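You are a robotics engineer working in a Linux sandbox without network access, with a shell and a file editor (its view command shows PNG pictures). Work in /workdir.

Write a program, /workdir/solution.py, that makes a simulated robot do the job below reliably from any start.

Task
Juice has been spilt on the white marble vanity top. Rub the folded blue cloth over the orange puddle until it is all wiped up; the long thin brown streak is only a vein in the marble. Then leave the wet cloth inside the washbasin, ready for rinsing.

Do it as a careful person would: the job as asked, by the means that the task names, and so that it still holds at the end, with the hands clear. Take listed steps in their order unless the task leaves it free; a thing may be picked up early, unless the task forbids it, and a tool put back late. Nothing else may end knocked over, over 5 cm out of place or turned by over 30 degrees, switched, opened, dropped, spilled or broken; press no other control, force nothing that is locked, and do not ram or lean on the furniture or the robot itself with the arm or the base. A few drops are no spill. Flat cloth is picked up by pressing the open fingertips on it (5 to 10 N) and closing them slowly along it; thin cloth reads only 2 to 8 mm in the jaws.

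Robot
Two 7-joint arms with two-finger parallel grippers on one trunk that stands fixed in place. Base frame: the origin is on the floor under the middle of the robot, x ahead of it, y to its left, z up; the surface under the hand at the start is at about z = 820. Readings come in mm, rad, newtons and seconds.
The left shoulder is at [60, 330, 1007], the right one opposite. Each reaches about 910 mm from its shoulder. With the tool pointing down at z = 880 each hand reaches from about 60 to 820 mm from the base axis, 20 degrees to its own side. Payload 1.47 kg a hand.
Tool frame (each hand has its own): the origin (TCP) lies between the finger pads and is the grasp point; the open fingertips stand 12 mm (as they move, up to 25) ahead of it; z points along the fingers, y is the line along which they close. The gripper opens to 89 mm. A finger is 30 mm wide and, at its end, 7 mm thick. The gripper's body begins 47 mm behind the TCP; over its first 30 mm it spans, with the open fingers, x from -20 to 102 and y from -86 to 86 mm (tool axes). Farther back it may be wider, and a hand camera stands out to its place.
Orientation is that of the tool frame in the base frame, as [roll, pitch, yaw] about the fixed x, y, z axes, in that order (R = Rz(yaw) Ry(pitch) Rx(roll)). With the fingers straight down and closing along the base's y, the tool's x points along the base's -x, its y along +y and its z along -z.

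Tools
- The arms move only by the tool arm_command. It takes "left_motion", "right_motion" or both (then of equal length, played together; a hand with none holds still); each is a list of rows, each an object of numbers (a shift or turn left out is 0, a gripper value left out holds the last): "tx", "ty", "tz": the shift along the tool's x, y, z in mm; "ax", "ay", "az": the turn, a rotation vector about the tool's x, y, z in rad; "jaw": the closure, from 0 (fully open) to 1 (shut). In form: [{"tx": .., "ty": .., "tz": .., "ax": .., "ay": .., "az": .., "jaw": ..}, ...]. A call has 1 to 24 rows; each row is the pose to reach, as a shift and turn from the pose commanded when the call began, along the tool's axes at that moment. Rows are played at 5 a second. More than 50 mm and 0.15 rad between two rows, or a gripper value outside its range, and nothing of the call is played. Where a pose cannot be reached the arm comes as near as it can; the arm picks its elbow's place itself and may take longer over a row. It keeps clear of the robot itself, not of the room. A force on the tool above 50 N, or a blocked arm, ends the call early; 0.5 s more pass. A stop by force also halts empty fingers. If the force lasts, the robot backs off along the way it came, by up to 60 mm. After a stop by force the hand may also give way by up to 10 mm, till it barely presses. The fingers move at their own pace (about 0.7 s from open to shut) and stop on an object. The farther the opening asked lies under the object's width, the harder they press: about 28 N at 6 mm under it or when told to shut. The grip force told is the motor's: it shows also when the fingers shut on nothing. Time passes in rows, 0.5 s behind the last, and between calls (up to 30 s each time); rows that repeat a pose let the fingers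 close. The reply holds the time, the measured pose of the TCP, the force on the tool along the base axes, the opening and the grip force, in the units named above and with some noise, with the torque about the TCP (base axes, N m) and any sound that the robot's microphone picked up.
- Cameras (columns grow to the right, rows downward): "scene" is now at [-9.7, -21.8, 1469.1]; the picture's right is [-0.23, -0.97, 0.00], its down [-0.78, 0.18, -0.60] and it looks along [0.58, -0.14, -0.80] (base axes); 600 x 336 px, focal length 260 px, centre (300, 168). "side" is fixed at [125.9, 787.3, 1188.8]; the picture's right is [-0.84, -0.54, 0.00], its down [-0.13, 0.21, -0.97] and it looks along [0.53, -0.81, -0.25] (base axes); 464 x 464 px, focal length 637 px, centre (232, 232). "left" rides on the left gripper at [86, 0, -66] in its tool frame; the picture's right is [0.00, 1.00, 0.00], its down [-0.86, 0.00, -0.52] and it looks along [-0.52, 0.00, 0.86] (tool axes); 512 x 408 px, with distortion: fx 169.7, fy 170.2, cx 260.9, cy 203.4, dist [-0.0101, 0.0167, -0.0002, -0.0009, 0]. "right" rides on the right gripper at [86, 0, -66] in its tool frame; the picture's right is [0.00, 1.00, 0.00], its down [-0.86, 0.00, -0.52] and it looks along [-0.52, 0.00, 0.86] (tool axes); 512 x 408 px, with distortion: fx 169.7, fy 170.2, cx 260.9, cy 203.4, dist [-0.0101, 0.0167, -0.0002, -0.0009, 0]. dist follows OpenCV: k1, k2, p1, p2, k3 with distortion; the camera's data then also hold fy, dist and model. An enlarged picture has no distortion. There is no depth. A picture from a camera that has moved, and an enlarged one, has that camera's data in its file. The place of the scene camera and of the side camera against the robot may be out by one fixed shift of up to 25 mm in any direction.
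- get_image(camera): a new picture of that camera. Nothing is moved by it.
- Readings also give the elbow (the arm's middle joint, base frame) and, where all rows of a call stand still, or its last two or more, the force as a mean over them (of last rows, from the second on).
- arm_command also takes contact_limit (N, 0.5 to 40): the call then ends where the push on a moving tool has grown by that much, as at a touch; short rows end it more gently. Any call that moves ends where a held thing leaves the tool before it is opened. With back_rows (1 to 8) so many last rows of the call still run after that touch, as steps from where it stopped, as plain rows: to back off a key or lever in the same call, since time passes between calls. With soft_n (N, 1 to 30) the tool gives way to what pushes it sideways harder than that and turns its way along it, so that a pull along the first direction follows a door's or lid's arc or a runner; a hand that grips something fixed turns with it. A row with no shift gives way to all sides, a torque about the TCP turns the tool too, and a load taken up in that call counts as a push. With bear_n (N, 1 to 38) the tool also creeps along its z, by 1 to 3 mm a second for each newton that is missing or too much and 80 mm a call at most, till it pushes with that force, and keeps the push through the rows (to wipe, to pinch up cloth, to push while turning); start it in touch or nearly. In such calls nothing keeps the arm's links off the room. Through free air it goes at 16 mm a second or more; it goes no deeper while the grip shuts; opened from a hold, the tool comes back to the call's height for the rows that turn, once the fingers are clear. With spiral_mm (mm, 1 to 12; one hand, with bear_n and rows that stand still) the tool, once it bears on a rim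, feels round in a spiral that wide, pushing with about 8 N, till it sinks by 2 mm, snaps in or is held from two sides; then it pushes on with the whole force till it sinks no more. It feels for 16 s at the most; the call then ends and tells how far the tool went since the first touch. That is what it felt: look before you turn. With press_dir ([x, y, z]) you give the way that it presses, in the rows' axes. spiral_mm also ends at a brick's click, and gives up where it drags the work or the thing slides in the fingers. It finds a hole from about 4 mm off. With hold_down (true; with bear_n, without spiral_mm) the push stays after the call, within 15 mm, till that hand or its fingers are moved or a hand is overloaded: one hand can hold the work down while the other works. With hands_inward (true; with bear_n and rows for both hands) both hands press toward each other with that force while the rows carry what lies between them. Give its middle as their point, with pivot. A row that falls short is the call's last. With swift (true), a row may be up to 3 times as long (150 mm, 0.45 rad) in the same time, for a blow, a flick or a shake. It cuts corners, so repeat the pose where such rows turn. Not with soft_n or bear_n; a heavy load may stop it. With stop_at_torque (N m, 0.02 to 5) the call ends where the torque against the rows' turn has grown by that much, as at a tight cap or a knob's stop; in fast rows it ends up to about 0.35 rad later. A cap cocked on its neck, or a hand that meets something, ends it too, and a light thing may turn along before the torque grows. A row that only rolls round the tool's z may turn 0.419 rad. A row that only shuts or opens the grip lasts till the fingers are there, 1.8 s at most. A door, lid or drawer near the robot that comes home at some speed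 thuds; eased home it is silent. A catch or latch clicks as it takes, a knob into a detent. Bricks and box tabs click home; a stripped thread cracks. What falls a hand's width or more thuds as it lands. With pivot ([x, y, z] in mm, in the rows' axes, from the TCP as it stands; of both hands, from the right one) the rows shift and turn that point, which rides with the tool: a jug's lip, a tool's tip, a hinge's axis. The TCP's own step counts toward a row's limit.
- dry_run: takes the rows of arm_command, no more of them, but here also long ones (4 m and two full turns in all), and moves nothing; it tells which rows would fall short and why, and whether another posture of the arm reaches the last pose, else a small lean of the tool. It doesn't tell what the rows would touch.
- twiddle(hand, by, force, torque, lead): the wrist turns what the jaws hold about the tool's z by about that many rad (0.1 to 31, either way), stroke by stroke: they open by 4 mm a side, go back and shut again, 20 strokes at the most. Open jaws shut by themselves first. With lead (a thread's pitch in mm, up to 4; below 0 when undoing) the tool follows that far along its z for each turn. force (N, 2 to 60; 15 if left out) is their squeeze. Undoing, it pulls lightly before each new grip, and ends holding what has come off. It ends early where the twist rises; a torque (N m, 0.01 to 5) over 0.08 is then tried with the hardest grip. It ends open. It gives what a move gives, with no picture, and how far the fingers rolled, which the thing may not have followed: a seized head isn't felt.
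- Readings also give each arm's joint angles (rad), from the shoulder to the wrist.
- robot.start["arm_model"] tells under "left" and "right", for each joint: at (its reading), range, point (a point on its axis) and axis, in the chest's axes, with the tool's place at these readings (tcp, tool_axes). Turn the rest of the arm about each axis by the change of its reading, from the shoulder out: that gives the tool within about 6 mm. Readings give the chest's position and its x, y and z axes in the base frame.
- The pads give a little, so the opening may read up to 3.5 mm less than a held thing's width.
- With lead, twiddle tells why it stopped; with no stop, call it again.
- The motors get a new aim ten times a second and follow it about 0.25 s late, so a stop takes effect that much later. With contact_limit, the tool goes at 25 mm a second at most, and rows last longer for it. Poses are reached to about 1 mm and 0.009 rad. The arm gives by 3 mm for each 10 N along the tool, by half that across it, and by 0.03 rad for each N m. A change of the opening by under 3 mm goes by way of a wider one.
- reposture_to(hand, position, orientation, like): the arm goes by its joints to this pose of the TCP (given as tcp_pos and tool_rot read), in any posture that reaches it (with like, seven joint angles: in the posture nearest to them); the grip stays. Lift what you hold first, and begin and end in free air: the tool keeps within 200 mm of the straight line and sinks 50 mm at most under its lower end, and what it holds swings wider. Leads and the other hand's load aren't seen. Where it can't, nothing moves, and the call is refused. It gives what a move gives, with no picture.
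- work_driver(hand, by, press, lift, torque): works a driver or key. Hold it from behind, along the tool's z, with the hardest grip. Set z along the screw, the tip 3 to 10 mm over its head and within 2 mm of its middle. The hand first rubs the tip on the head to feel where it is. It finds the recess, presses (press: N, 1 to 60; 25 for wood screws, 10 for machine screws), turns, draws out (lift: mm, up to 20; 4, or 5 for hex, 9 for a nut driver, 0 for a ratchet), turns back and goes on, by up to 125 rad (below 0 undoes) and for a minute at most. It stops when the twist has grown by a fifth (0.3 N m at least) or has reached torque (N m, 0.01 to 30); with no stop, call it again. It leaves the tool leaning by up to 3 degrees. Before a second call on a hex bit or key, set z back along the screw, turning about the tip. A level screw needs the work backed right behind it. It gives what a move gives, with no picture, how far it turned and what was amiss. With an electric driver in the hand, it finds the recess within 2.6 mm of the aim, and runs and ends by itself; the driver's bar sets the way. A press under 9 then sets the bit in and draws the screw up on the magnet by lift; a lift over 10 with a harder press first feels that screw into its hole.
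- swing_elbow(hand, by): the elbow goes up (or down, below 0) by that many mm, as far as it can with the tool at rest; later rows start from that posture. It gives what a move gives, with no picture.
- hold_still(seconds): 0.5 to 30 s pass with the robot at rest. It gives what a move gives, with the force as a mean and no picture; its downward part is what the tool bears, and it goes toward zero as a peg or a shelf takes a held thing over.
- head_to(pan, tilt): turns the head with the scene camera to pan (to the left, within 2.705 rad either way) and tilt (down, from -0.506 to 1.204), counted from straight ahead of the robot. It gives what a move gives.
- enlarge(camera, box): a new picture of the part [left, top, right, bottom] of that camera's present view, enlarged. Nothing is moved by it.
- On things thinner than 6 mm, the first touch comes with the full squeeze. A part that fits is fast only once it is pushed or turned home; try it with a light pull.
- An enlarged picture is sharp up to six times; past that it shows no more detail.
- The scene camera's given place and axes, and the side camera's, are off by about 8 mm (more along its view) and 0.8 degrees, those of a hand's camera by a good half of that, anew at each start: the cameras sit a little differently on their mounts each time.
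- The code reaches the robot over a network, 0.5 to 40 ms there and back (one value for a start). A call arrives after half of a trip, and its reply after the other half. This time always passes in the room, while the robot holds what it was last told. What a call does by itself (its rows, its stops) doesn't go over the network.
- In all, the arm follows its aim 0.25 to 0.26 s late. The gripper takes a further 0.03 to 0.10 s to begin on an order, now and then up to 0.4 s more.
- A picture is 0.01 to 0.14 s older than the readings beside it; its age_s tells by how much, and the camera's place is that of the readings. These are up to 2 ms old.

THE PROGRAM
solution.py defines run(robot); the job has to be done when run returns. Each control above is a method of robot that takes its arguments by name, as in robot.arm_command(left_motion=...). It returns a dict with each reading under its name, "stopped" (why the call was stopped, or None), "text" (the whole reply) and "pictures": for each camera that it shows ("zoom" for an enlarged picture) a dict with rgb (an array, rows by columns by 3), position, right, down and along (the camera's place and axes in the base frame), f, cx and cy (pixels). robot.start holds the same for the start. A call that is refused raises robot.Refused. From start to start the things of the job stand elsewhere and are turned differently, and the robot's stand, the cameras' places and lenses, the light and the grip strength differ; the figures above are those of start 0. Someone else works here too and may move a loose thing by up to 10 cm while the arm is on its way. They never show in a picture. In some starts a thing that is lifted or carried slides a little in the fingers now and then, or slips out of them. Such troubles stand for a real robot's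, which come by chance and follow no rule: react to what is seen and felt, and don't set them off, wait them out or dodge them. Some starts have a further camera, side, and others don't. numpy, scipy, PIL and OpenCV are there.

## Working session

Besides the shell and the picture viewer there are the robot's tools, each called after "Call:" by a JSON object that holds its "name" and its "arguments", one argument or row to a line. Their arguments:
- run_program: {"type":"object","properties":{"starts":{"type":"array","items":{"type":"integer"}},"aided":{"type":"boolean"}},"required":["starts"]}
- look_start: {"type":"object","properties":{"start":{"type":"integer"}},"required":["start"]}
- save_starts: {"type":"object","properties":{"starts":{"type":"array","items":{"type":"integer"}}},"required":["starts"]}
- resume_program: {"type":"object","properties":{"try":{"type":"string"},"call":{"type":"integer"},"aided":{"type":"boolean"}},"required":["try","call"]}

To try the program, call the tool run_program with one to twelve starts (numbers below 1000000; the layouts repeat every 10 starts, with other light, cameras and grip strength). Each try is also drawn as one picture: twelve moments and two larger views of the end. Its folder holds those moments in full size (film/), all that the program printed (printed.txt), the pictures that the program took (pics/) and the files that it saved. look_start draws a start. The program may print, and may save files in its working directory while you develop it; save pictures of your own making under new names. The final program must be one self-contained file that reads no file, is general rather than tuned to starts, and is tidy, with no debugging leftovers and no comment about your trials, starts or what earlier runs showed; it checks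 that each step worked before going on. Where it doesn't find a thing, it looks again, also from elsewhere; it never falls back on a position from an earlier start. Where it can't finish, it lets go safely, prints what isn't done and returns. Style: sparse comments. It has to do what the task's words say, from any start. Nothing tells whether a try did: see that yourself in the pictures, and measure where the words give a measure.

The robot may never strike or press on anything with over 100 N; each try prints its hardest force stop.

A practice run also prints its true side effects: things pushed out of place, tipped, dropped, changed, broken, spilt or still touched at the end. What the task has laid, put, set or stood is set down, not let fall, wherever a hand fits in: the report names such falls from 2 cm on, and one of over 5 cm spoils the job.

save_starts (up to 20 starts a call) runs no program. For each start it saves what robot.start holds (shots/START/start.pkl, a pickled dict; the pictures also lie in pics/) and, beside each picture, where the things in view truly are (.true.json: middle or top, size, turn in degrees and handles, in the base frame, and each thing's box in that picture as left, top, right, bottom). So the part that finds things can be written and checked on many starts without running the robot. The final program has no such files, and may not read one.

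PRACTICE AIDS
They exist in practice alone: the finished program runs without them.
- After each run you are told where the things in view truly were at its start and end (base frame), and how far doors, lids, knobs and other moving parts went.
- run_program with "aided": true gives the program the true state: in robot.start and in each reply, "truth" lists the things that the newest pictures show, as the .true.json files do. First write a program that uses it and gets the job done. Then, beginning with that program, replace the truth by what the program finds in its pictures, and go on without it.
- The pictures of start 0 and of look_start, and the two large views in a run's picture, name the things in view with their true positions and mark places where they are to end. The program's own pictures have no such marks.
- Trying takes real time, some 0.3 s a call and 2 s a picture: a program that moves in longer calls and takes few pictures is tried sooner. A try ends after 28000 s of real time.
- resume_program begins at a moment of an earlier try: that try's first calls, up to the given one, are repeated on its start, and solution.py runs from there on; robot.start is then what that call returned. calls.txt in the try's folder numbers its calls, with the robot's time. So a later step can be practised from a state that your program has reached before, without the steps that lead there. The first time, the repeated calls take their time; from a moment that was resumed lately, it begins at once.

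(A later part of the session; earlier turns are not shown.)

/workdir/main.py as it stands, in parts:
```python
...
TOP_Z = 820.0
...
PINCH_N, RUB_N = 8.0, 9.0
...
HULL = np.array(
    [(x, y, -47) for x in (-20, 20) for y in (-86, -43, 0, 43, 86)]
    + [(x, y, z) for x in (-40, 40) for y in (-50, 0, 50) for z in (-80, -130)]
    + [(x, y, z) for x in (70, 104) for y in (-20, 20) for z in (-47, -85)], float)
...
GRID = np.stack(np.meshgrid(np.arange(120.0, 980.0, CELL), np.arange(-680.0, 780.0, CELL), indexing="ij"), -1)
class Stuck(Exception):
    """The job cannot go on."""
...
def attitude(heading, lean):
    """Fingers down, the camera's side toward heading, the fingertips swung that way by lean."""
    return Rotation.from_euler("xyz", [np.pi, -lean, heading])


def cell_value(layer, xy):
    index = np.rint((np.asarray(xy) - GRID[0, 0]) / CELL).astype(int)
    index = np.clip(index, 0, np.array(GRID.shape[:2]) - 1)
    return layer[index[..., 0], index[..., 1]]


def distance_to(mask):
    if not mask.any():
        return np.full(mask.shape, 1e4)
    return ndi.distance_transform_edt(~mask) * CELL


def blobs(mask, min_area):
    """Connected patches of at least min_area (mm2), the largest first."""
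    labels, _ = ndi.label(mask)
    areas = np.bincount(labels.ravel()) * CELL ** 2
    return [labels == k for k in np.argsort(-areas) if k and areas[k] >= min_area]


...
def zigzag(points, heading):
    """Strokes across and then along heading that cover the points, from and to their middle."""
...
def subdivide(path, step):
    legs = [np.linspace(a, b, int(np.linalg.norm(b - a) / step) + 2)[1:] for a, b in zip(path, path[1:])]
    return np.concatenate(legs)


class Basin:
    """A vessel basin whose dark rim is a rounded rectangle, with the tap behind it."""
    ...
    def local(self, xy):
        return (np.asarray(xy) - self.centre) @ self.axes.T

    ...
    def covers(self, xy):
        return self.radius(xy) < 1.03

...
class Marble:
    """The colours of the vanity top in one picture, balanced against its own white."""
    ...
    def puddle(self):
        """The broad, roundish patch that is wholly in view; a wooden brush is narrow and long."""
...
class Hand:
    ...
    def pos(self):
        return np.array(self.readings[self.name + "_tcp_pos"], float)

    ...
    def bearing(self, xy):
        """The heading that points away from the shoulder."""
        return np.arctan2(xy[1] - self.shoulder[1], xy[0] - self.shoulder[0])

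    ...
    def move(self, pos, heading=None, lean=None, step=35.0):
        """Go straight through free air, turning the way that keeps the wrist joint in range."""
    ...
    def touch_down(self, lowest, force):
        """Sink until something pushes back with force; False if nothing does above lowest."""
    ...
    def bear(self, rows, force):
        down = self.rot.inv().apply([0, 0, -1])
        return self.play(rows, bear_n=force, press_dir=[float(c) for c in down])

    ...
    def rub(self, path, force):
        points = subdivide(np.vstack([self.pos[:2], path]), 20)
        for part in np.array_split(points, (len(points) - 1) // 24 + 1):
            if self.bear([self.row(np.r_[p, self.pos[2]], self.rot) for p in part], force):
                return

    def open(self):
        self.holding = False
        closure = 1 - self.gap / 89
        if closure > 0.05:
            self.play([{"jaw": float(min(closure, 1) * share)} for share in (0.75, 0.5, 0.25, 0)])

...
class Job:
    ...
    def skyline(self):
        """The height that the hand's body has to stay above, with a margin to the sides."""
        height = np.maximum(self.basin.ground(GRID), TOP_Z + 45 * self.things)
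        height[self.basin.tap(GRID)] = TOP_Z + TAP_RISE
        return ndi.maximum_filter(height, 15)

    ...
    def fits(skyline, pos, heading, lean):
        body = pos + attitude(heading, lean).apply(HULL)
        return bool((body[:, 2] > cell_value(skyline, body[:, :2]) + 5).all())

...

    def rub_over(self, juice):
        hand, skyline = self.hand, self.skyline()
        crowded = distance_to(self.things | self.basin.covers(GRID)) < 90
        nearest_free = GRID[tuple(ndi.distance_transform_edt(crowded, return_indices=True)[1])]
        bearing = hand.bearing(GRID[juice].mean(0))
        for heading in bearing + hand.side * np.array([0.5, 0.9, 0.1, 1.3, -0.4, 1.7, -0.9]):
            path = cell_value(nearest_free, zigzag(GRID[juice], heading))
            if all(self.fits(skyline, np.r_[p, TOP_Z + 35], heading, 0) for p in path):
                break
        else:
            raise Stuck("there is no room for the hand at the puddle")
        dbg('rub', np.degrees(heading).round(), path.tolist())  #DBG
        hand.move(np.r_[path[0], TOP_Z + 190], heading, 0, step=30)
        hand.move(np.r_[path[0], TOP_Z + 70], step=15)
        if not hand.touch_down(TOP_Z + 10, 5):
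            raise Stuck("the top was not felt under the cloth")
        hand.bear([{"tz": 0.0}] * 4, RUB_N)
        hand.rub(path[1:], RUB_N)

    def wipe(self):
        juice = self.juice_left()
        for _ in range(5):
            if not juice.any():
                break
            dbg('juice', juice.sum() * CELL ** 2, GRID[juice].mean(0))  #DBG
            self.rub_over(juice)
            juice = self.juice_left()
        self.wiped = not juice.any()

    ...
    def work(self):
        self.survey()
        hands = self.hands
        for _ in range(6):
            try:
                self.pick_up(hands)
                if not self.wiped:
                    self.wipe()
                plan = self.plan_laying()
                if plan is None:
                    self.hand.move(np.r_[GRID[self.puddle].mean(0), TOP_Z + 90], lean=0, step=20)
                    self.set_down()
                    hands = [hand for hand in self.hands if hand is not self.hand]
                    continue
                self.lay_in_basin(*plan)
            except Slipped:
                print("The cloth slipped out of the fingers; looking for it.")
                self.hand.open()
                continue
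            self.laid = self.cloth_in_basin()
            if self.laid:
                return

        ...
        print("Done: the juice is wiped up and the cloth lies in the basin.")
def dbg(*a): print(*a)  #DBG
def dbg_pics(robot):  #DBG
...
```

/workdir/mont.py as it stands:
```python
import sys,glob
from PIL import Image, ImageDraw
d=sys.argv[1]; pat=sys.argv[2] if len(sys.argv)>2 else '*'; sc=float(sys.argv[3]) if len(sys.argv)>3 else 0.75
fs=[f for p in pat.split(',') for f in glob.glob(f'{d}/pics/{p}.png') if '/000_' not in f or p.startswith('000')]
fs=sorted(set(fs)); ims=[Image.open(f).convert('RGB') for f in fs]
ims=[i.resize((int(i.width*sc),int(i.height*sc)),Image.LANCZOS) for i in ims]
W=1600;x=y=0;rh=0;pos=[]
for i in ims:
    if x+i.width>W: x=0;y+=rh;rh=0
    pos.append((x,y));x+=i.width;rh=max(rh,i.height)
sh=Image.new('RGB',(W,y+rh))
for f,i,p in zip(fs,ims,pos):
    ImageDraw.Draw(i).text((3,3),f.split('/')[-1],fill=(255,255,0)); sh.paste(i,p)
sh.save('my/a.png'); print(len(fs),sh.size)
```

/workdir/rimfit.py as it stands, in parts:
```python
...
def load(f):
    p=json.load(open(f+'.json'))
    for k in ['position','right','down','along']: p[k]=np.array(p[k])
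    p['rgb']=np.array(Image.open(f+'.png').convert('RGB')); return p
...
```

```bash
cd /workdir; grep -v '^  play' runs/005_start9/printed.txt | cut -c1-200;  grep -v '^  play' runs/005_start0/printed.txt | cut -c1-200 | head -14; python mont.py runs/005_start0 '*' 0.7
```

```text
basin 0.4889472644469181 [ 637.5 -290. ] [0.99862953 0.05233596]
puddle [364.82606438  50.68795431] things 678
plan left [584. 157. 840.] [0. 0.] cloth [584. 157.] 34593.75
  high (array([599., 155.]), np.float64(35243.75))
plan left [599. 155. 840.] [0. 0.] cloth [599. 155.] 35243.75
  high (array([600., 156.]), np.float64(35206.25))
  low (array([600., 154.]), np.float64(35306.25))
  touch (array([600., 152.]), np.float64(36031.25))
inspect [311, 43, 484, 194] 1.0 0.9255367747830059 things 728 orange max/mean 0.374 0.287
  outside max 0.374
juice 6706.25 [375.04659832  46.94547996]
Had to stop: there is no room for the hand at the puddle.
Not done: the juice is not all wiped up.
Not done: the cloth is not in the basin.
basin 0.6379226559245538 [ 745. -190.] [ 0.99862953 -0.05233596]
puddle [472.35534934 156.96779476] things 649
plan left [687. 259. 840.] [3. 0.] cloth [687. 259.] 33793.75
  high (array([697., 253.]), np.float64(33075.0))
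  low (array([702., 252.]), np.float64(30593.75))
  touch (array([705., 251.]), np.float64(28525.0))
inspect [311, 43, 479, 193] 1.0 0.9026466491255224 things 617 orange max/mean 0.373 0.308
  outside max 0.373
juice 6218.75 [470.31155779 152.24371859]
rub 5.0 [[470.0, 147.5], [442.5, 90.0], [432.5, 197.5], [455.0, 200.0], [465.0, 92.5], [485.0, 95.0], [477.5, 200.0], [497.5, 202.5], [507.5, 97.5], [432.5, 100.0], [515.0, 107.5], [512.5, 137.5], [43
  hold? 16.3 1.0
inspect [313, 43, 484, 192] 1.0 0.9003105590062112 things 616 orange max/mean 0.004 -0.002
  outside max 0.03
lay [ 721. -172.  873.] [-37.  38.]
16 (1600, 1220)
```

View /workdir/my/a.png

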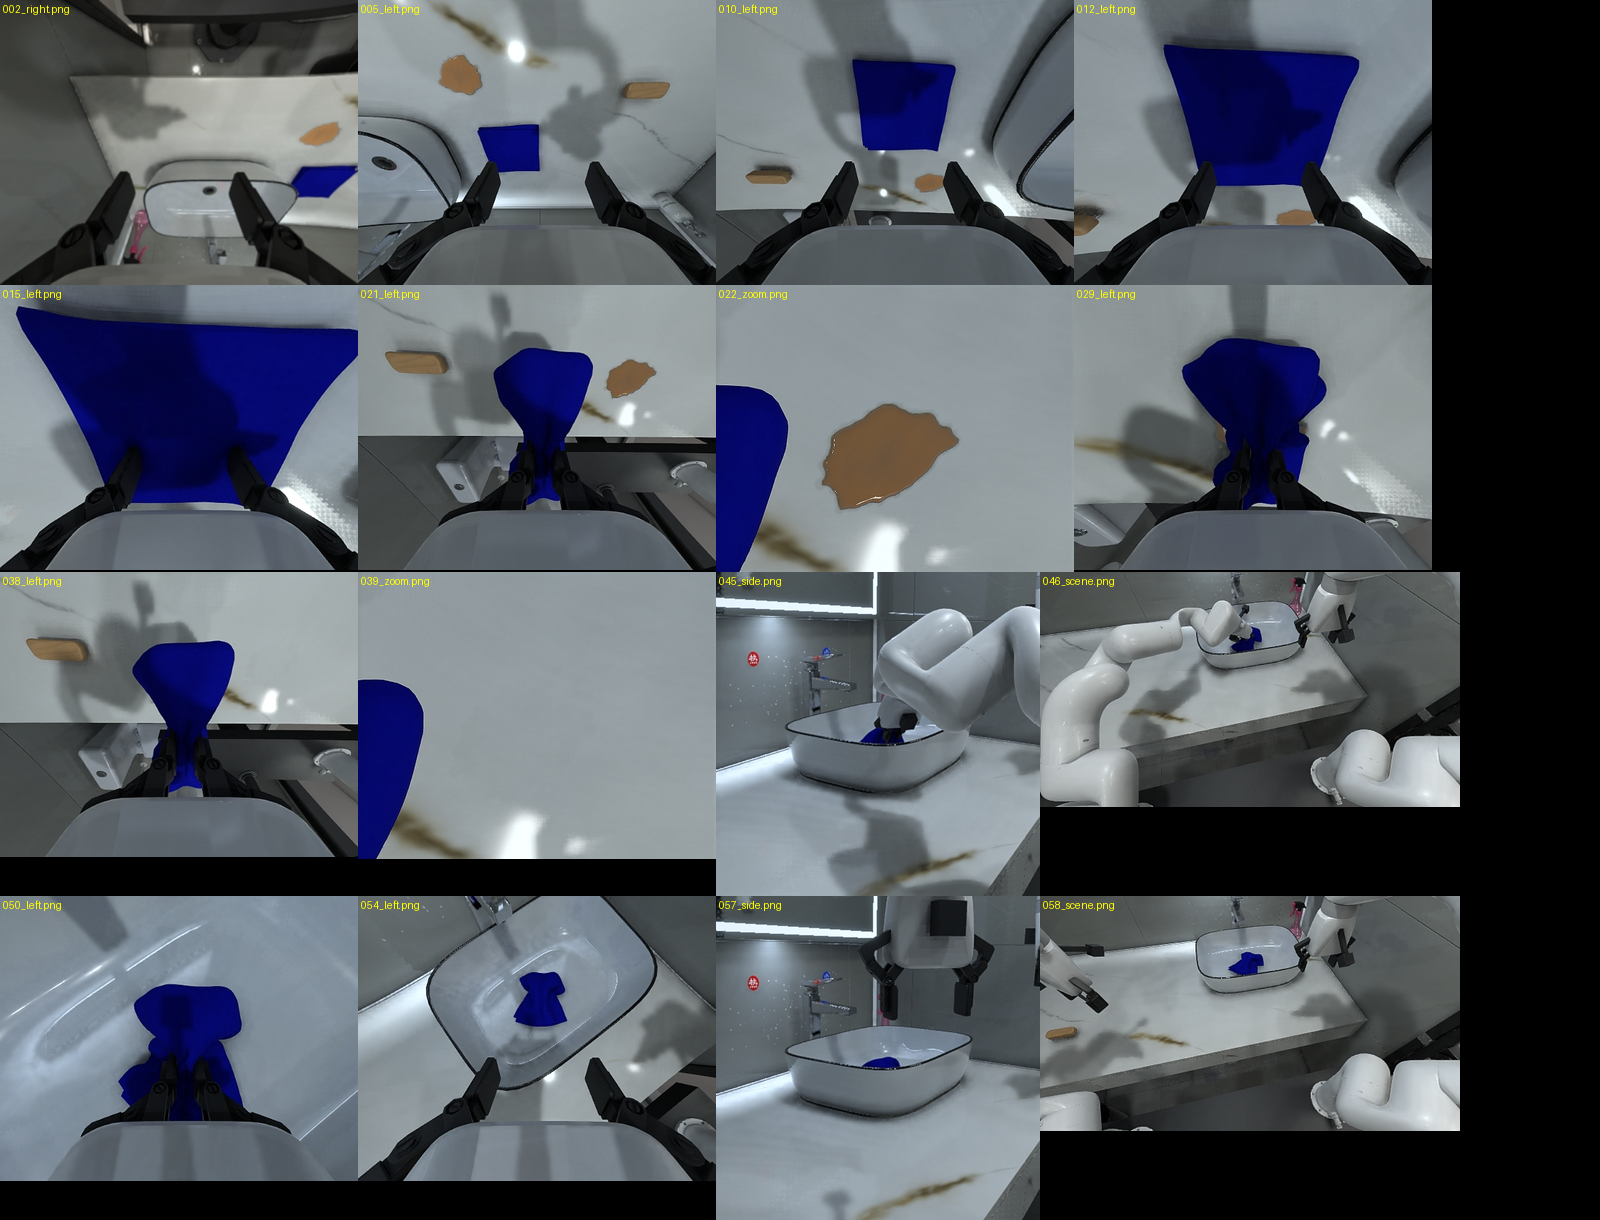

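```bash
cd /workdir; cat > t3.py <<'E'
import pickle,numpy as np
import main as m
from rimfit import load
class R: Refused=KeyError
r=R(); r.start=s=pickle.load(open('shots/9/start.pkl','rb'))
j=m.Job(r); j.hand=h=j.hands[0]; j.basin=m.Basin([637.5,-290],0.052)
import glob
f=sorted(glob.glob('runs/005_start9/pics/*zoom.png'))[0][:-4]
j.puddle=m.Marble(load(f),j.basin).puddle()
sk=j.skyline()
for hd in np.radians(np.arange(-60,100,15)):
    path=m.zigzag(m.GRID[j.puddle],hd); bad=set()
    for p in path:
        b=np.r_[p,855]+m.attitude(hd,0).apply(m.HULL)
        bad|={tuple(x) for x in m.HULL[b[:,2]<=m.cell_value(sk,b[:,:2])+5].astype(int).tolist()}
    print(round(np.degrees(hd)),sorted(bad))
E
python t3.py
python - <<'E'
from PIL import Image
import glob
a=Image.open('/workdir/runs/003_start0/pics/009_zoom.png'); b=Image.open('/workdir/runs/005_start0/pics/057_side.png'); c=Image.open('/workdir/runs/005_start0/pics/045_side.png')
s=Image.new('RGB',(1400,464)); s.paste(a,(0,0)); s.paste(b,(464,0)); s.paste(c,(928,0)); s.save('/workdir/my/a.png')
E
ls runs/005_start0/film
```

```text
-60 [(70, -20, -85), (70, -20, -47), (104, -20, -85), (104, -20, -47), (104, 20, -85), (104, 20, -47)]
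-45 [(104, -20, -85), (104, -20, -47), (104, 20, -85), (104, 20, -47)]
-30 [(104, -20, -85), (104, -20, -47), (104, 20, -85), (104, 20, -47)]
-15 [(104, 20, -85), (104, 20, -47)]
0 [(104, 20, -85), (104, 20, -47)]
15 [(20, 86, -47), (40, 50, -80)]
30 [(-20, 86, -47), (20, 86, -47)]
45 [(-20, 86, -47), (20, 86, -47)]
60 [(-20, 86, -47)]
75 [(-20, 86, -47)]
90 []
00_0s.png
01_6s.png
02_19s.png
03_25s.png
04_30s.png
05_45s.png
06_54s.png
07_68s.png
08_68s.png
09_74s.png
10_80s.png
11_80s.png
```

View /workdir/runs/005_start0/film.png

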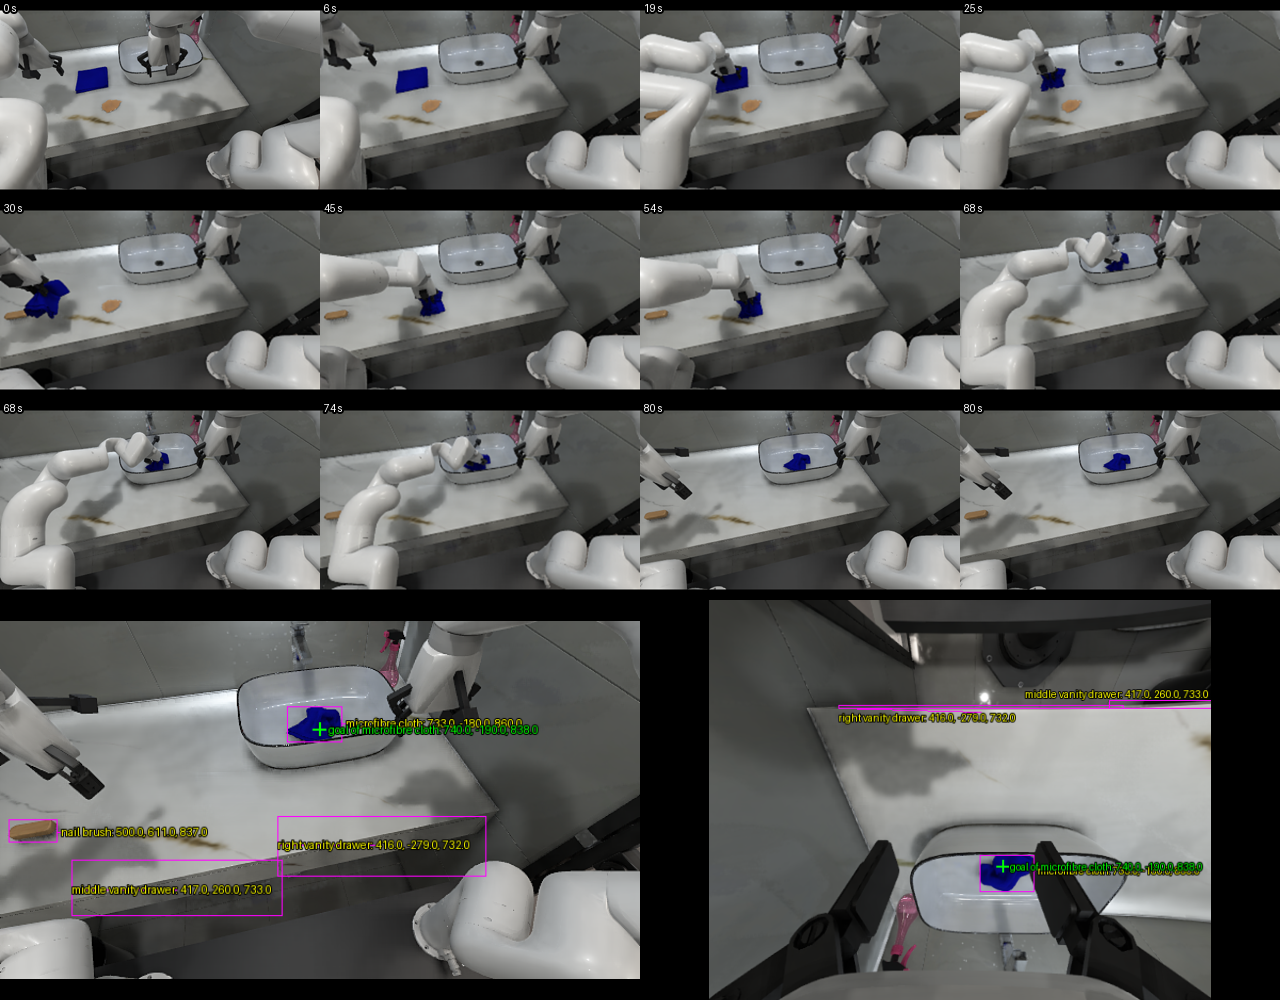

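```bash
cd /workdir; python - <<'E'
s=open('main.py').read()
a=s.index("    def rub_over(self, juice):"); b=s.index("    def wipe(self):")
s=s[:a]+'''    def plan_rubbing(self, juice):
        """Strokes that enter from the side away from the basin and stand off from all that is near."""
        hand, skyline, middle = self.hand, self.skyline(), GRID[juice].mean(0)
        away = self.basin.axes[1] * np.sign(self.basin.local(middle)[1])
        entry = middle + away * (((GRID[juice] - middle) @ away).max() + 50)
        to_things, to_basin = distance_to(self.things), distance_to(self.basin.covers(GRID))
        for standoff in (90, 110, 130, 150):
            crowded = (to_things < 95) | (to_basin < standoff)
            nearest_free = GRID[tuple(ndi.distance_transform_edt(crowded, return_indices=True)[1])]
            for heading in hand.bearing(middle) + hand.side * np.array([0.8, 0.5, 1.1, 1.4, 0.1, -0.4, -0.9]):
                strokes = subdivide(np.vstack([entry, zigzag(GRID[juice], heading)]), 17)
                path = cell_value(nearest_free, np.vstack([entry, strokes]))
                if all(self.fits(skyline, np.r_[p, TOP_Z + 35], heading, 0) for p in path):
                    dbg('rub', standoff, np.degrees(heading).round(), len(path))  #DBG
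                    return path, heading
        raise Stuck("there is no room for the hand at the puddle")

    def rub_over(self, juice):
        hand = self.hand
        path, heading = self.plan_rubbing(juice)
        hand.move(np.r_[path[0], TOP_Z + 190], heading, 0, step=30)
        hand.move(np.r_[path[0], TOP_Z + 70], step=15)
        if not hand.touch_down(TOP_Z + 10, 5):
            raise Stuck("the top was not felt under the cloth")
        hand.bear([{"tz": 0.0}] * 4, RUB_N)
        hand.rub(path[1:], RUB_N)

'''+s[b:]
s=s.replace("points = subdivide(np.vstack([self.pos[:2], path]), 20)","points = subdivide(np.vstack([self.pos[:2], path]), 22)")
s=s.replace("def dbg(*a): print(*a)  #DBG","def dbg(*a):  #DBG\n    with open('dbg.txt', 'a') as f: print(*a, file=f)  #DBG")
s=s.replace('''                print("The cloth slipped''','''                dbg('SLIP', self.hand.readings['text'])  #DBG
                print("The cloth slipped''')
open('main.py','w').write(s)
E
cp main.py solution.py; cat >> t3.py <<'E'
p,hd=j.plan_rubbing(j.puddle); print(np.degrees(hd),p[::6])
E
python t3.py | tail -16; cat dbg.txt; rm dbg.txt
```

```text
75 [(-20, 86, -47)]
90 []
3.9405835688805997 [[370.  145. ]
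 [375.   57.5]
 [345.    2.5]
 [337.5  92.5]
 [365.   35. ]
 [387.5   5. ]
 [382.5  95. ]
 [407.5  37.5]
 [367.5  -5. ]
 [397.5   7.5]
 [367.5  27.5]
 [365.   55. ]
 [397.5  85. ]
 [352.5  62.5]]
rub 110 4.0 81
```

Call:
{"name": "run_program", "arguments": {
  "starts": [9,1,3,4,5,6,7,8]
}}

```text
start 9: the program ran to its end; ended at 84 s after 50 calls; force stops 0; side effects: none; picture: runs/006_start9/film.png
truly, at the start (base frame, mm): microfibre cloth middle [595.0, 154.0, 827.0]; basin bowl top [640.0, -290.0, 838.0], turned -90.0 degrees; right vanity drawer middle [316.0, -379.0, 732.0], slid to 0.0 (shut 0.0, open 300.0); middle vanity drawer middle [317.0, 160.0, 733.0], slid to 0.0 (shut 0.0, open 300.0); nail brush middle [236.0, 400.0, 837.0], turned -90.0 degrees; tap lever middle [850.0, -272.0, 1093.0], turned to -0.0 degrees (shut 0.0, open 24.0)
truly, at the end (base frame, mm): microfibre cloth middle [635.0, -274.0, 860.0]; basin bowl top [640.0, -290.0, 838.0], turned -90.0 degrees; nail brush middle [236.0, 400.0, 837.0], turned -90.0 degrees; right vanity drawer middle [316.0, -379.0, 732.0], slid to 0.0 (shut 0.0, open 300.0); middle vanity drawer middle [317.0, 160.0, 733.0], slid to 0.0 (shut 0.0, open 300.0)
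truly, parts that move: right vanity drawer slides from 0 (shut) to 300 (open) mm: 0 at the start, 0 to 0 on the way, 0 at the end; middle vanity drawer slides from 0 (shut) to 300 (open) mm: 0 at the start, 0 to 0 on the way, 0 at the end; tap lever turns from 0 (shut) to 24 (open) degrees: -0 at the start, -0 to -0 on the way, -0 at the end; tap temperature collar turns from -45 (shut) to 45 (open) degrees: -0 at the start, -0 to -0 on the way, -0 at the end
Done: the juice is wiped up and the cloth lies in the basin.

start 1: the program ran to its end; ended at 190 s after 101 calls; force stops 0; side effects: none; picture: runs/006_start1/film.png
truly, at the start (base frame, mm): microfibre cloth middle [595.0, 204.0, 827.0]; basin bowl top [640.0, -240.0, 838.0], turned -90.0 degrees; nail brush middle [309.0, 450.0, 837.0], turned -90.0 degrees; middle vanity drawer middle [317.0, 210.0, 733.0], slid to 0.0 (shut 0.0, open 300.0); right vanity drawer middle [316.0, -328.0, 732.0], slid to 0.0 (shut 0.0, open 300.0)
truly, at the end (base frame, mm): microfibre cloth middle [635.0, -228.0, 859.0]; basin bowl top [640.0, -240.0, 838.0], turned -90.0 degrees; nail brush middle [309.0, 450.0, 837.0], turned -90.0 degrees; right vanity drawer middle [316.0, -328.0, 732.0], slid to 0.0 (shut 0.0, open 300.0); middle vanity drawer middle [317.0, 210.0, 733.0], slid to 0.0 (shut 0.0, open 300.0)
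truly, parts that move: middle vanity drawer slides from 0 (shut) to 300 (open) mm: 0 at the start, 0 to 0 on the way, 0 at the end; right vanity drawer slides from 0 (shut) to 300 (open) mm: 0 at the start, 0 to 0 on the way, 0 at the end; left vanity drawer slides from 0 (shut) to 220 (open) mm: 0 at the start, 0 to 0 on the way, 0 at the end; tap lever turns from 0 (shut) to 24 (open) degrees: -0 at the start, -0 to -0 on the way, -0 at the end; tap temperature collar turns from -45 (shut) to 45 (open) degrees: -0 at the start, -0 to -0 on the way, -0 at the end; spray trigger turns from 0 (shut) to 24 (open) degrees: -0 at the start, -0 to -0 on the way, -0 at the end
Not done: the juice is not all wiped up.

start 3: the program ran to its end; ended at 83 s after 47 calls; force stops 0; side effects: none; picture: runs/006_start3/film.png
truly, at the start (base frame, mm): microfibre cloth middle [645.0, 204.0, 827.0]; basin bowl top [690.0, -240.0, 838.0], turned -90.0 degrees; middle vanity drawer middle [367.0, 210.0, 733.0], slid to 0.0 (shut 0.0, open 300.0); nail brush middle [509.0, 450.0, 837.0], turned -90.0 degrees; right vanity drawer middle [366.0, -329.0, 732.0], slid to 0.0 (shut 0.0, open 300.0)
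truly, at the end (base frame, mm): microfibre cloth middle [693.0, -235.0, 854.0]; basin bowl top [690.0, -240.0, 838.0], turned -90.0 degrees; nail brush middle [509.0, 450.0, 837.0], turned -90.0 degrees; right vanity drawer middle [366.0, -329.0, 732.0], slid to 0.0 (shut 0.0, open 300.0); middle vanity drawer middle [367.0, 210.0, 733.0], slid to 0.0 (shut 0.0, open 300.0)
truly, parts that move: middle vanity drawer slides from 0 (shut) to 300 (open) mm: 0 at the start, 0 to 0 on the way, 0 at the end; right vanity drawer slides from 0 (shut) to 300 (open) mm: 0 at the start, 0 to 0 on the way, 0 at the end; spray trigger turns from 0 (shut) to 24 (open) degrees: -0 at the start, -0 to -0 on the way, -0 at the end; tap lever turns from 0 (shut) to 24 (open) degrees: -0 at the start, -0 to -0 on the way, -0 at the end; tap temperature collar turns from -45 (shut) to 45 (open) degrees: -0 at the start, -0 to -0 on the way, -0 at the end
Done: the juice is wiped up and the cloth lies in the basin.

start 4: the program ran to its end; ended at 84 s after 47 calls; force stops 0; side effects: none; picture: runs/006_start4/film.png
truly, at the start (base frame, mm): microfibre cloth middle [645.0, 204.0, 827.0]; basin bowl top [690.0, -240.0, 838.0], turned -90.0 degrees; right vanity drawer middle [366.0, -329.0, 732.0], slid to 0.0 (shut 0.0, open 300.0); middle vanity drawer middle [367.0, 210.0, 733.0], slid to 0.0 (shut 0.0, open 300.0); nail brush middle [450.0, 552.0, 837.0], turned -90.0 degrees
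truly, at the end (base frame, mm): microfibre cloth middle [686.0, -230.0, 860.0]; basin bowl top [690.0, -240.0, 838.0], turned -90.0 degrees; nail brush middle [450.0, 552.0, 837.0], turned -90.0 degrees; right vanity drawer middle [366.0, -329.0, 732.0], slid to 0.0 (shut 0.0, open 300.0); middle vanity drawer middle [367.0, 210.0, 733.0], slid to 0.0 (shut 0.0, open 300.0)
truly, parts that move: right vanity drawer slides from 0 (shut) to 300 (open) mm: 0 at the start, 0 to 0 on the way, 0 at the end; middle vanity drawer slides from 0 (shut) to 300 (open) mm: 0 at the start, 0 to 0 on the way, 0 at the end; tap lever turns from 0 (shut) to 24 (open) degrees: -0 at the start, -0 to -0 on the way, -0 at the end; spray trigger turns from 0 (shut) to 24 (open) degrees: -0 at the start, -0 to -0 on the way, -0 at the end; tap temperature collar turns from -45 (shut) to 45 (open) degrees: -0 at the start, -0 to -0 on the way, -0 at the end
Done: the juice is wiped up and the cloth lies in the basin.

start 5: the program ran to its end; ended at 88 s after 51 calls; force stops 0; side effects: none; picture: runs/006_start5/film.png
truly, at the start (base frame, mm): microfibre cloth middle [645.0, 204.0, 827.0]; basin bowl top [690.0, -240.0, 838.0], turned -90.0 degrees; middle vanity drawer middle [367.0, 210.0, 733.0], slid to 0.0 (shut 0.0, open 300.0); nail brush middle [535.0, 450.0, 837.0], turned -90.0 degrees; right vanity drawer middle [366.0, -329.0, 732.0], slid to 0.0 (shut 0.0, open 300.0)
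truly, at the end (base frame, mm): microfibre cloth middle [682.0, -224.0, 860.0]; basin bowl top [690.0, -240.0, 838.0], turned -90.0 degrees; nail brush middle [535.0, 450.0, 837.0], turned -90.0 degrees; right vanity drawer middle [366.0, -329.0, 732.0], slid to 0.0 (shut 0.0, open 300.0); middle vanity drawer middle [367.0, 210.0, 733.0], slid to 0.0 (shut 0.0, open 300.0)
truly, parts that move: middle vanity drawer slides from 0 (shut) to 300 (open) mm: 0 at the start, 0 to 0 on the way, 0 at the end; right vanity drawer slides from 0 (shut) to 300 (open) mm: 0 at the start, 0 to 0 on the way, 0 at the end; tap lever turns from 0 (shut) to 24 (open) degrees: -0 at the start, -0 to -0 on the way, -0 at the end; tap temperature collar turns from -45 (shut) to 45 (open) degrees: -0 at the start, -0 to -0 on the way, -0 at the end; spray trigger turns from 0 (shut) to 24 (open) degrees: -0 at the start, -0 to -0 on the way, -0 at the end
Done: the juice is wiped up and the cloth lies in the basin.

start 6: the program ran to its end; ended at 83 s after 47 calls; force stops 0; side effects: none; picture: runs/006_start6/film.png
truly, at the start (base frame, mm): microfibre cloth middle [645.0, 204.0, 827.0]; basin bowl top [690.0, -240.0, 838.0], turned -90.0 degrees; right vanity drawer middle [366.0, -329.0, 732.0], slid to 0.0 (shut 0.0, open 300.0); nail brush middle [450.0, 390.0, 837.0], turned -90.0 degrees; middle vanity drawer middle [367.0, 210.0, 733.0], slid to 0.0 (shut 0.0, open 300.0)
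truly, at the end (base frame, mm): microfibre cloth middle [676.0, -228.0, 859.0]; basin bowl top [690.0, -240.0, 838.0], turned -90.0 degrees; nail brush middle [450.0, 390.0, 837.0], turned -90.0 degrees; right vanity drawer middle [366.0, -329.0, 732.0], slid to 0.0 (shut 0.0, open 300.0); middle vanity drawer middle [367.0, 210.0, 733.0], slid to 0.0 (shut 0.0, open 300.0)
truly, parts that move: right vanity drawer slides from 0 (shut) to 300 (open) mm: 0 at the start, 0 to 0 on the way, 0 at the end; middle vanity drawer slides from 0 (shut) to 300 (open) mm: 0 at the start, 0 to 0 on the way, 0 at the end; tap lever turns from 0 (shut) to 24 (open) degrees: -0 at the start, -0 to -0 on the way, -0 at the end; tap temperature collar turns from -45 (shut) to 45 (open) degrees: -0 at the start, -0 to -0 on the way, -0 at the end; spray trigger turns from 0 (shut) to 24 (open) degrees: -0 at the start, -0 to -0 on the way, -0 at the end
Done: the juice is wiped up and the cloth lies in the basin.

start 7: the program ran to its end; ended at 191 s after 100 calls; force stops 0; side effects: none; picture: runs/006_start7/film.png
truly, at the start (base frame, mm): microfibre cloth middle [645.0, 204.0, 827.0]; basin bowl top [690.0, -240.0, 838.0], turned -90.0 degrees; middle vanity drawer middle [367.0, 210.0, 733.0], slid to 0.0 (shut 0.0, open 300.0); nail brush middle [406.0, 450.0, 837.0], turned -90.0 degrees; right vanity drawer middle [366.0, -329.0, 732.0], slid to 0.0 (shut 0.0, open 300.0)
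truly, at the end (base frame, mm): microfibre cloth middle [684.0, -240.0, 861.0]; basin bowl top [690.0, -240.0, 838.0], turned -90.0 degrees; nail brush middle [406.0, 450.0, 837.0], turned -90.0 degrees; right vanity drawer middle [366.0, -329.0, 732.0], slid to 0.0 (shut 0.0, open 300.0); middle vanity drawer middle [367.0, 210.0, 733.0], slid to 0.0 (shut 0.0, open 300.0)
truly, parts that move: middle vanity drawer slides from 0 (shut) to 300 (open) mm: 0 at the start, 0 to 0 on the way, 0 at the end; right vanity drawer slides from 0 (shut) to 300 (open) mm: 0 at the start, 0 to 0 on the way, 0 at the end; left vanity drawer slides from 0 (shut) to 220 (open) mm: 0 at the start, 0 to 0 on the way, 0 at the end; tap lever turns from 0 (shut) to 24 (open) degrees: -0 at the start, -0 to -0 on the way, -0 at the end; tap temperature collar turns from -45 (shut) to 45 (open) degrees: -0 at the start, -0 to -0 on the way, -0 at the end; spray trigger turns from 0 (shut) to 24 (open) degrees: -0 at the start, -0 to -0 on the way, -0 at the end
Not done: the juice is not all wiped up.

start 8: the program ran to its end; ended at 175 s after 94 calls; force stops 0; side effects: none; picture: runs/006_start8/film.png
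truly, at the start (base frame, mm): microfibre cloth middle [695.0, 254.0, 827.0]; basin bowl top [740.0, -190.0, 838.0], turned -90.0 degrees; nail brush middle [500.0, 408.0, 837.0], turned -90.0 degrees; middle vanity drawer middle [417.0, 260.0, 733.0], slid to 0.0 (shut 0.0, open 300.0); right vanity drawer middle [416.0, -279.0, 732.0], slid to 0.0 (shut 0.0, open 300.0)
truly, at the end (base frame, mm): microfibre cloth middle [734.0, -175.0, 861.0]; basin bowl top [740.0, -190.0, 838.0], turned -90.0 degrees; nail brush middle [500.0, 408.0, 837.0], turned -90.0 degrees; right vanity drawer middle [416.0, -279.0, 732.0], slid to 0.0 (shut 0.0, open 300.0); middle vanity drawer middle [417.0, 260.0, 733.0], slid to 0.0 (shut 0.0, open 300.0)
truly, parts that move: middle vanity drawer slides from 0 (shut) to 300 (open) mm: 0 at the start, 0 to 0 on the way, 0 at the end; right vanity drawer slides from 0 (shut) to 300 (open) mm: 0 at the start, 0 to 0 on the way, 0 at the end; left vanity drawer slides from 0 (shut) to 220 (open) mm: 0 at the start, 0 to 0 on the way, 0 at the end; tap lever turns from 0 (shut) to 24 (open) degrees: -0 at the start, -0 to -0 on the way, -0 at the end; tap temperature collar turns from -45 (shut) to 45 (open) degrees: -0 at the start, -0 to -0 on the way, -0 at the end; spray trigger turns from 0 (shut) to 24 (open) degrees: -0 at the start, -0 to -0 on the way, -0 at the end
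Not done: the juice is not all wiped up.
```

```bash
cd /workdir; ls runs/006_start1; for i in 1 7 8; do echo == $i; grep -E '^(inspect|juice|rub|  outside)' runs/006_start$i/dbg.txt | cut -c1-150 | head -15; done; for i in 3 4 5 6 9; do echo == $i;  grep -E '^(inspect|juice|rub|  outside|plan)' runs/006_start$i/dbg.txt | cut -c1-150|tail -2; done; python - <<'E'
from PIL import Image
import glob
s=Image.new('RGB',(1600,960))
for r,i in enumerate((1,7,8)):
    fs=sorted(glob.glob(f'/workdir/runs/006_start{i}/pics/*zoom.png'))
    for c,f in enumerate([fs[0],fs[1],fs[2],fs[-1]]): s.paste(Image.open(f).resize((400,320)),(c*400,r*320))
s.save('/workdir/my/a.png')
E
```

```text
calls.txt
dbg.txt
film
film.png
pics
printed.txt
solution.py
== 1
inspect [312, 35, 488, 192] 1.0 0.9705654531371031 things 819 orange max/mean 0.347 0.189
  outside max 0.36
juice 6137.5 [360.02545825 112.82331976]
rub 90 10.0 81
inspect [312, 45, 482, 194] 1.0 0.9839513867248364 things 804 orange max/mean 0.003 -0.0
  outside max 0.202
juice 806.25 [274.76744186 170.63953488]
rub 90 9.0 64
inspect [313, 43, 485, 194] 1.0 0.9803677157993145 things 806 orange max/mean 0.004 -0.001
  outside max 0.202
juice 725.0 [276.72413793 174.97844828]
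rub 90 10.0 63
inspect [312, 40, 483, 191] 1.0 0.9767840448737924 things 793 orange max/mean 0.002 -0.001
  outside max 0.207
juice 643.75 [269.92718447 162.52427184]
== 7
inspect [309, 44, 476, 192] 1.0 0.9274886701047038 things 605 orange max/mean 0.361 0.276
  outside max 0.361
juice 6293.75 [414.60029791 103.37884806]
rub 90 -4.0 81
inspect [310, 44, 480, 194] 1.0 0.948361162646877 things 590 orange max/mean 0.004 -0.0
  outside max 0.178
juice 50.0 [313.4375 117.5   ]
rub 90 6.0 48
inspect [310, 46, 478, 194] 1.0 0.9645949288806431 things 602 orange max/mean 0.003 -0.001
  outside max 0.179
juice 212.5 [330.44117647 154.70588235]
rub 90 13.0 67
inspect [311, 44, 480, 193] 1.0 0.9766542980828695 things 602 orange max/mean 0.003 -0.001
  outside max 0.184
juice 287.5 [335.86956522 168.26086957]
== 8
inspect [310, 43, 480, 193] 1.0 0.9165260088998005 things 423 orange max/mean 0.367 0.292
  outside max 0.367
juice 6693.75 [471.6363212  151.98879552]
rub 90 5.0 85
inspect [310, 41, 484, 194] 1.0 0.9584403808372374 things 409 orange max/mean 0.003 -0.002
  outside max 0.244
juice 450.0 [403.85416667 248.71527778]
rub 90 33.0 48
inspect [309, 45, 479, 195] 1.0 0.979295753362551 things 358 orange max/mean 0.005 -0.002
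  outside max 0.249
juice 743.75 [405.6512605  253.02521008]
rub 90 33.0 48
inspect [310, 42, 483, 194] 1.0 0.9737040955115611 things 240 orange max/mean 0.004 -0.002
  outside max 0.256
juice 806.25 [406.12403101 253.74031008]
== 3
inspect [311, 39, 483, 193] 1.0 0.9017041996348144 things 663 orange max/mean 0.003 -0.001
  outside max 0.183
== 4
inspect [310, 37, 486, 193] 1.0 0.8934389478403826 things 693 orange max/mean 0.005 -0.0
  outside max 0.032
== 5
inspect [310, 43, 483, 194] 1.0 0.9126055399200118 things 986 orange max/mean 0.004 -0.001
  outside max 0.042
== 6
inspect [311, 41, 483, 194] 1.0 0.9100561201274079 things 540 orange max/mean 0.005 -0.001
  outside max 0.021
== 9
inspect [310, 41, 483, 193] 1.0 0.9218045112781955 things 761 orange max/mean 0.006 -0.001
  outside max 0.019
```

View /workdir/my/a.png

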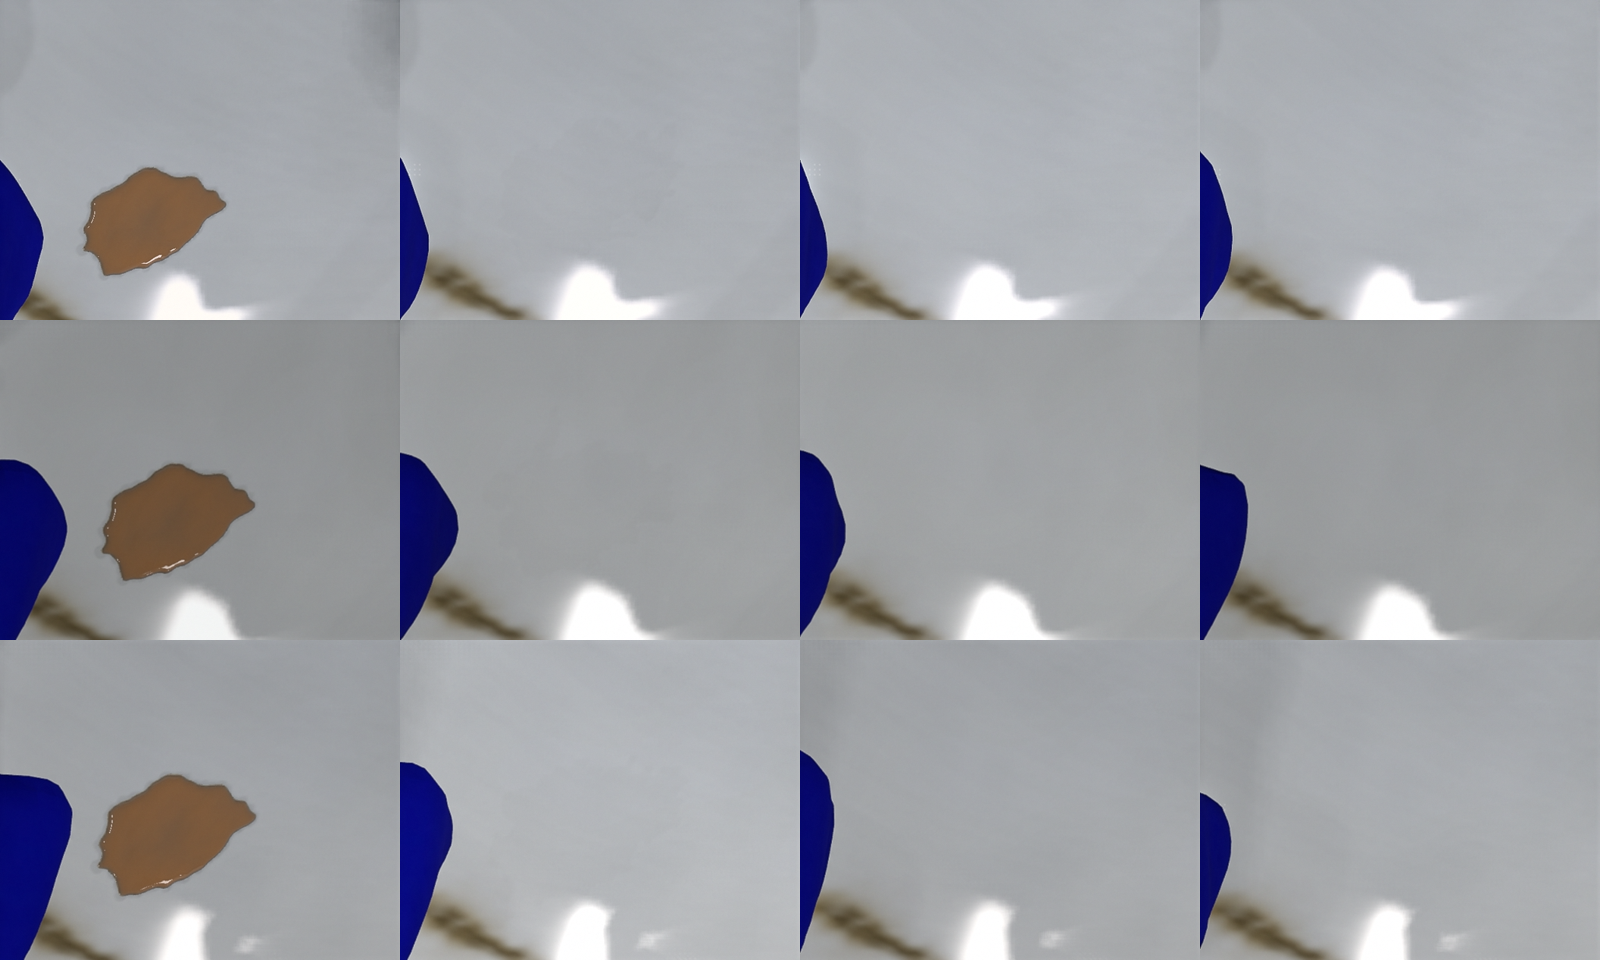

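```bash
cd /workdir; for i in 1 3 4 5 6 7 8 9; do echo == $i;  grep -E '^(plan|  high|  low|  touch|SLIP|basin|in basin|lay)' runs/006_start$i/dbg.txt | sed 's/np.float64//g;s/array//g' | cut -c1-70 | tr '\n' ';'; echo; grep -o 'gap [0-9.]*' runs/006_start$i/dbg.txt | cut -c5- | uniq | tr '\n' ' '; echo; done; cat > t4.py <<'E'
import glob,numpy as np,main as m
from rimfit import load
m.dbg=lambda *a:0
B={1:(640,-240),3:(690,-240),7:(690,-240),8:(740,-190),5:(690,-240)}
for i,c in B.items():
    b=m.Basin(c,0)
    for f in sorted(glob.glob(f'runs/006_start{i}/pics/*zoom.png'))[:2]:
        M=m.Marble(load(f[:-4]),b)
        print(i,[(int(x.sum()*6.25),np.percentile(M.redness[x],[10,50,90]).round(2).tolist(),round(float(M.orange[x].mean()),2)) for x in m.blobs(M.orange>0.07,15)])
E
python t4.py
```

```text
== 1
basin 0.6432578285333193 [ 640. -235.] [ 0.99862953 -0.05233596];plan left [598. 198. 840.] [0. 0.] cloth [598. 198.] 34106.25;  high (([585., 212.]), (33093.75));plan left [585. 212. 840.] [2. 0.] cloth [585. 212.] 33093.75;  high (([585., 212.]), (32887.5));  low (([590., 211.]), (30543.75));  touch (([595., 210.]), (27887.5));lay [ 626. -221.  873.] [-44.  24.];in basin 0.26 0.52;
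88.7 88.6 89.5 17.4 16.7 16.8 16.9 16.4 89.0 
== 3
basin 0.7970213639652551 [ 692.5 -242.5] [1. 0.];plan left [643. 202. 840.] [2. 0.] cloth [643. 202.] 36893.75;  high (([648., 208.]), (36112.5));  low (([649., 206.]), (36175.0));  touch (([646., 205.]), (37925.0));lay [ 678. -229.  873.] [-42.  38.];in basin 0.28 0.57;
88.5 88.8 89.2 18.6 17.4 17.2 16.4 16.0 88.7 
== 4
basin 0.7107031736127022 [ 687.5 -242.5] [1. 0.];plan left [642. 205. 840.] [0. 0.] cloth [642. 205.] 34856.25;  high (([644., 204.]), (36475.0));  low (([645., 203.]), (36537.5));  touch (([643., 201.]), (38225.0));lay [ 673. -229.  873.] [-42.  36.];in basin 0.27 0.54;
88.6 89.0 88.9 17.8 17.3 17.1 16.2 14.3 88.2 
== 5
basin 0.5316168472096637 [ 682.5 -240. ] [1. 0.];plan left [644. 212. 840.] [0. 0.] cloth [644. 212.] 36818.75;  high (([645., 199.]), (36093.75));plan left [645. 199. 840.] [0. 0.] cloth [645. 199.] 36093.75;  high (([645., 199.]), (35875.0));  low (([646., 200.]), (36231.25));  touch (([644., 197.]), (37887.5));lay [ 668. -226.  873.] [-42.  36.];in basin 0.26 0.54;
88.7 88.9 89.1 16.0 15.5 14.5 88.5 
== 6
basin 0.7238097742155938 [ 677.5 -240. ] [1. 0.];plan left [639. 198. 840.] [0. 0.] cloth [639. 198.] 35593.75;  high (([644., 208.]), (35175.0));  low (([646., 207.]), (35256.25));  touch (([645., 205.]), (35543.75));lay [ 663. -226.  873.] [-43.  33.];in basin 0.26 0.47;
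88.7 89.3 18.0 17.6 17.2 17.6 17.0 88.4 88.6 
== 7
basin 0.7599085153525935 [ 685.  -247.5] [1. 0.];plan left [641. 199. 840.] [0. 0.] cloth [641. 199.] 33575.0;  high (([643., 206.]), (32943.75));  low (([647., 205.]), (30718.75));  touch (([650., 204.]), (29143.75));lay [ 670. -234.  873.] [-43.  38.];in basin 0.25 0.5;
88.6 89.0 16.1 15.9 16.0 15.6 15.1 14.4 88.8 
== 8
basin 0.7427404603087084 [ 737.5 -190. ] [1. 0.];plan left [697. 250. 840.] [3. 0.] cloth [697. 250.] 37306.25;  high (([695., 260.]), (36456.25));  low (([694., 258.]), (37637.5));  touch (([690., 254.]), (40687.5));lay [ 722. -178.  873.] [-38.  38.];in basin 0.27 0.53;
89.0 89.2 89.0 17.4 17.1 16.3 17.0 16.7 17.2 16.9 16.4 16.6 16.5 15.9 15.3 15.2 14.9 88.8 
== 9
basin 0.5008225750925084 [ 637.5 -290. ] [0.99862953 0.05233596];plan left [584. 157. 840.] [0. 0.] cloth [584. 157.] 34568.75;  high (([600., 154.]), (35200.0));plan left [600. 154. 840.] [0. 0.] cloth [600. 154.] 35200.0;  high (([601., 155.]), (35337.5));  low (([601., 155.]), (35475.0));  touch (([598., 152.]), (36587.5));lay [ 624. -275.  873.] [-47.  36.];in basin 0.27 0.52;
88.7 88.8 89.1 18.7 18.5 17.0 88.7 
1 [(6137, [0.54, 0.55, 0.55], 0.3), (593, [0.32, 0.33, 0.35], 0.16)]
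1 [(2143, [0.33, 0.34, 0.35], 0.15)]
3 [(6500, [0.54, 0.54, 0.55], 0.3), (1306, [0.32, 0.33, 0.34], 0.15)]
3 [(1450, [0.32, 0.33, 0.34], 0.15)]
7 [(6293, [0.54, 0.54, 0.55], 0.3), (1337, [0.32, 0.34, 0.35], 0.17)]
7 [(2106, [0.33, 0.34, 0.35], 0.16)]
8 [(6693, [0.54, 0.55, 0.55], 0.3), (1237, [0.32, 0.34, 0.35], 0.16)]
8 [(2343, [0.32, 0.33, 0.35], 0.15)]
5 [(6887, [0.54, 0.55, 0.55], 0.3), (1668, [0.31, 0.33, 0.34], 0.16)]
5 [(1175, [0.32, 0.33, 0.34], 0.16)]
```

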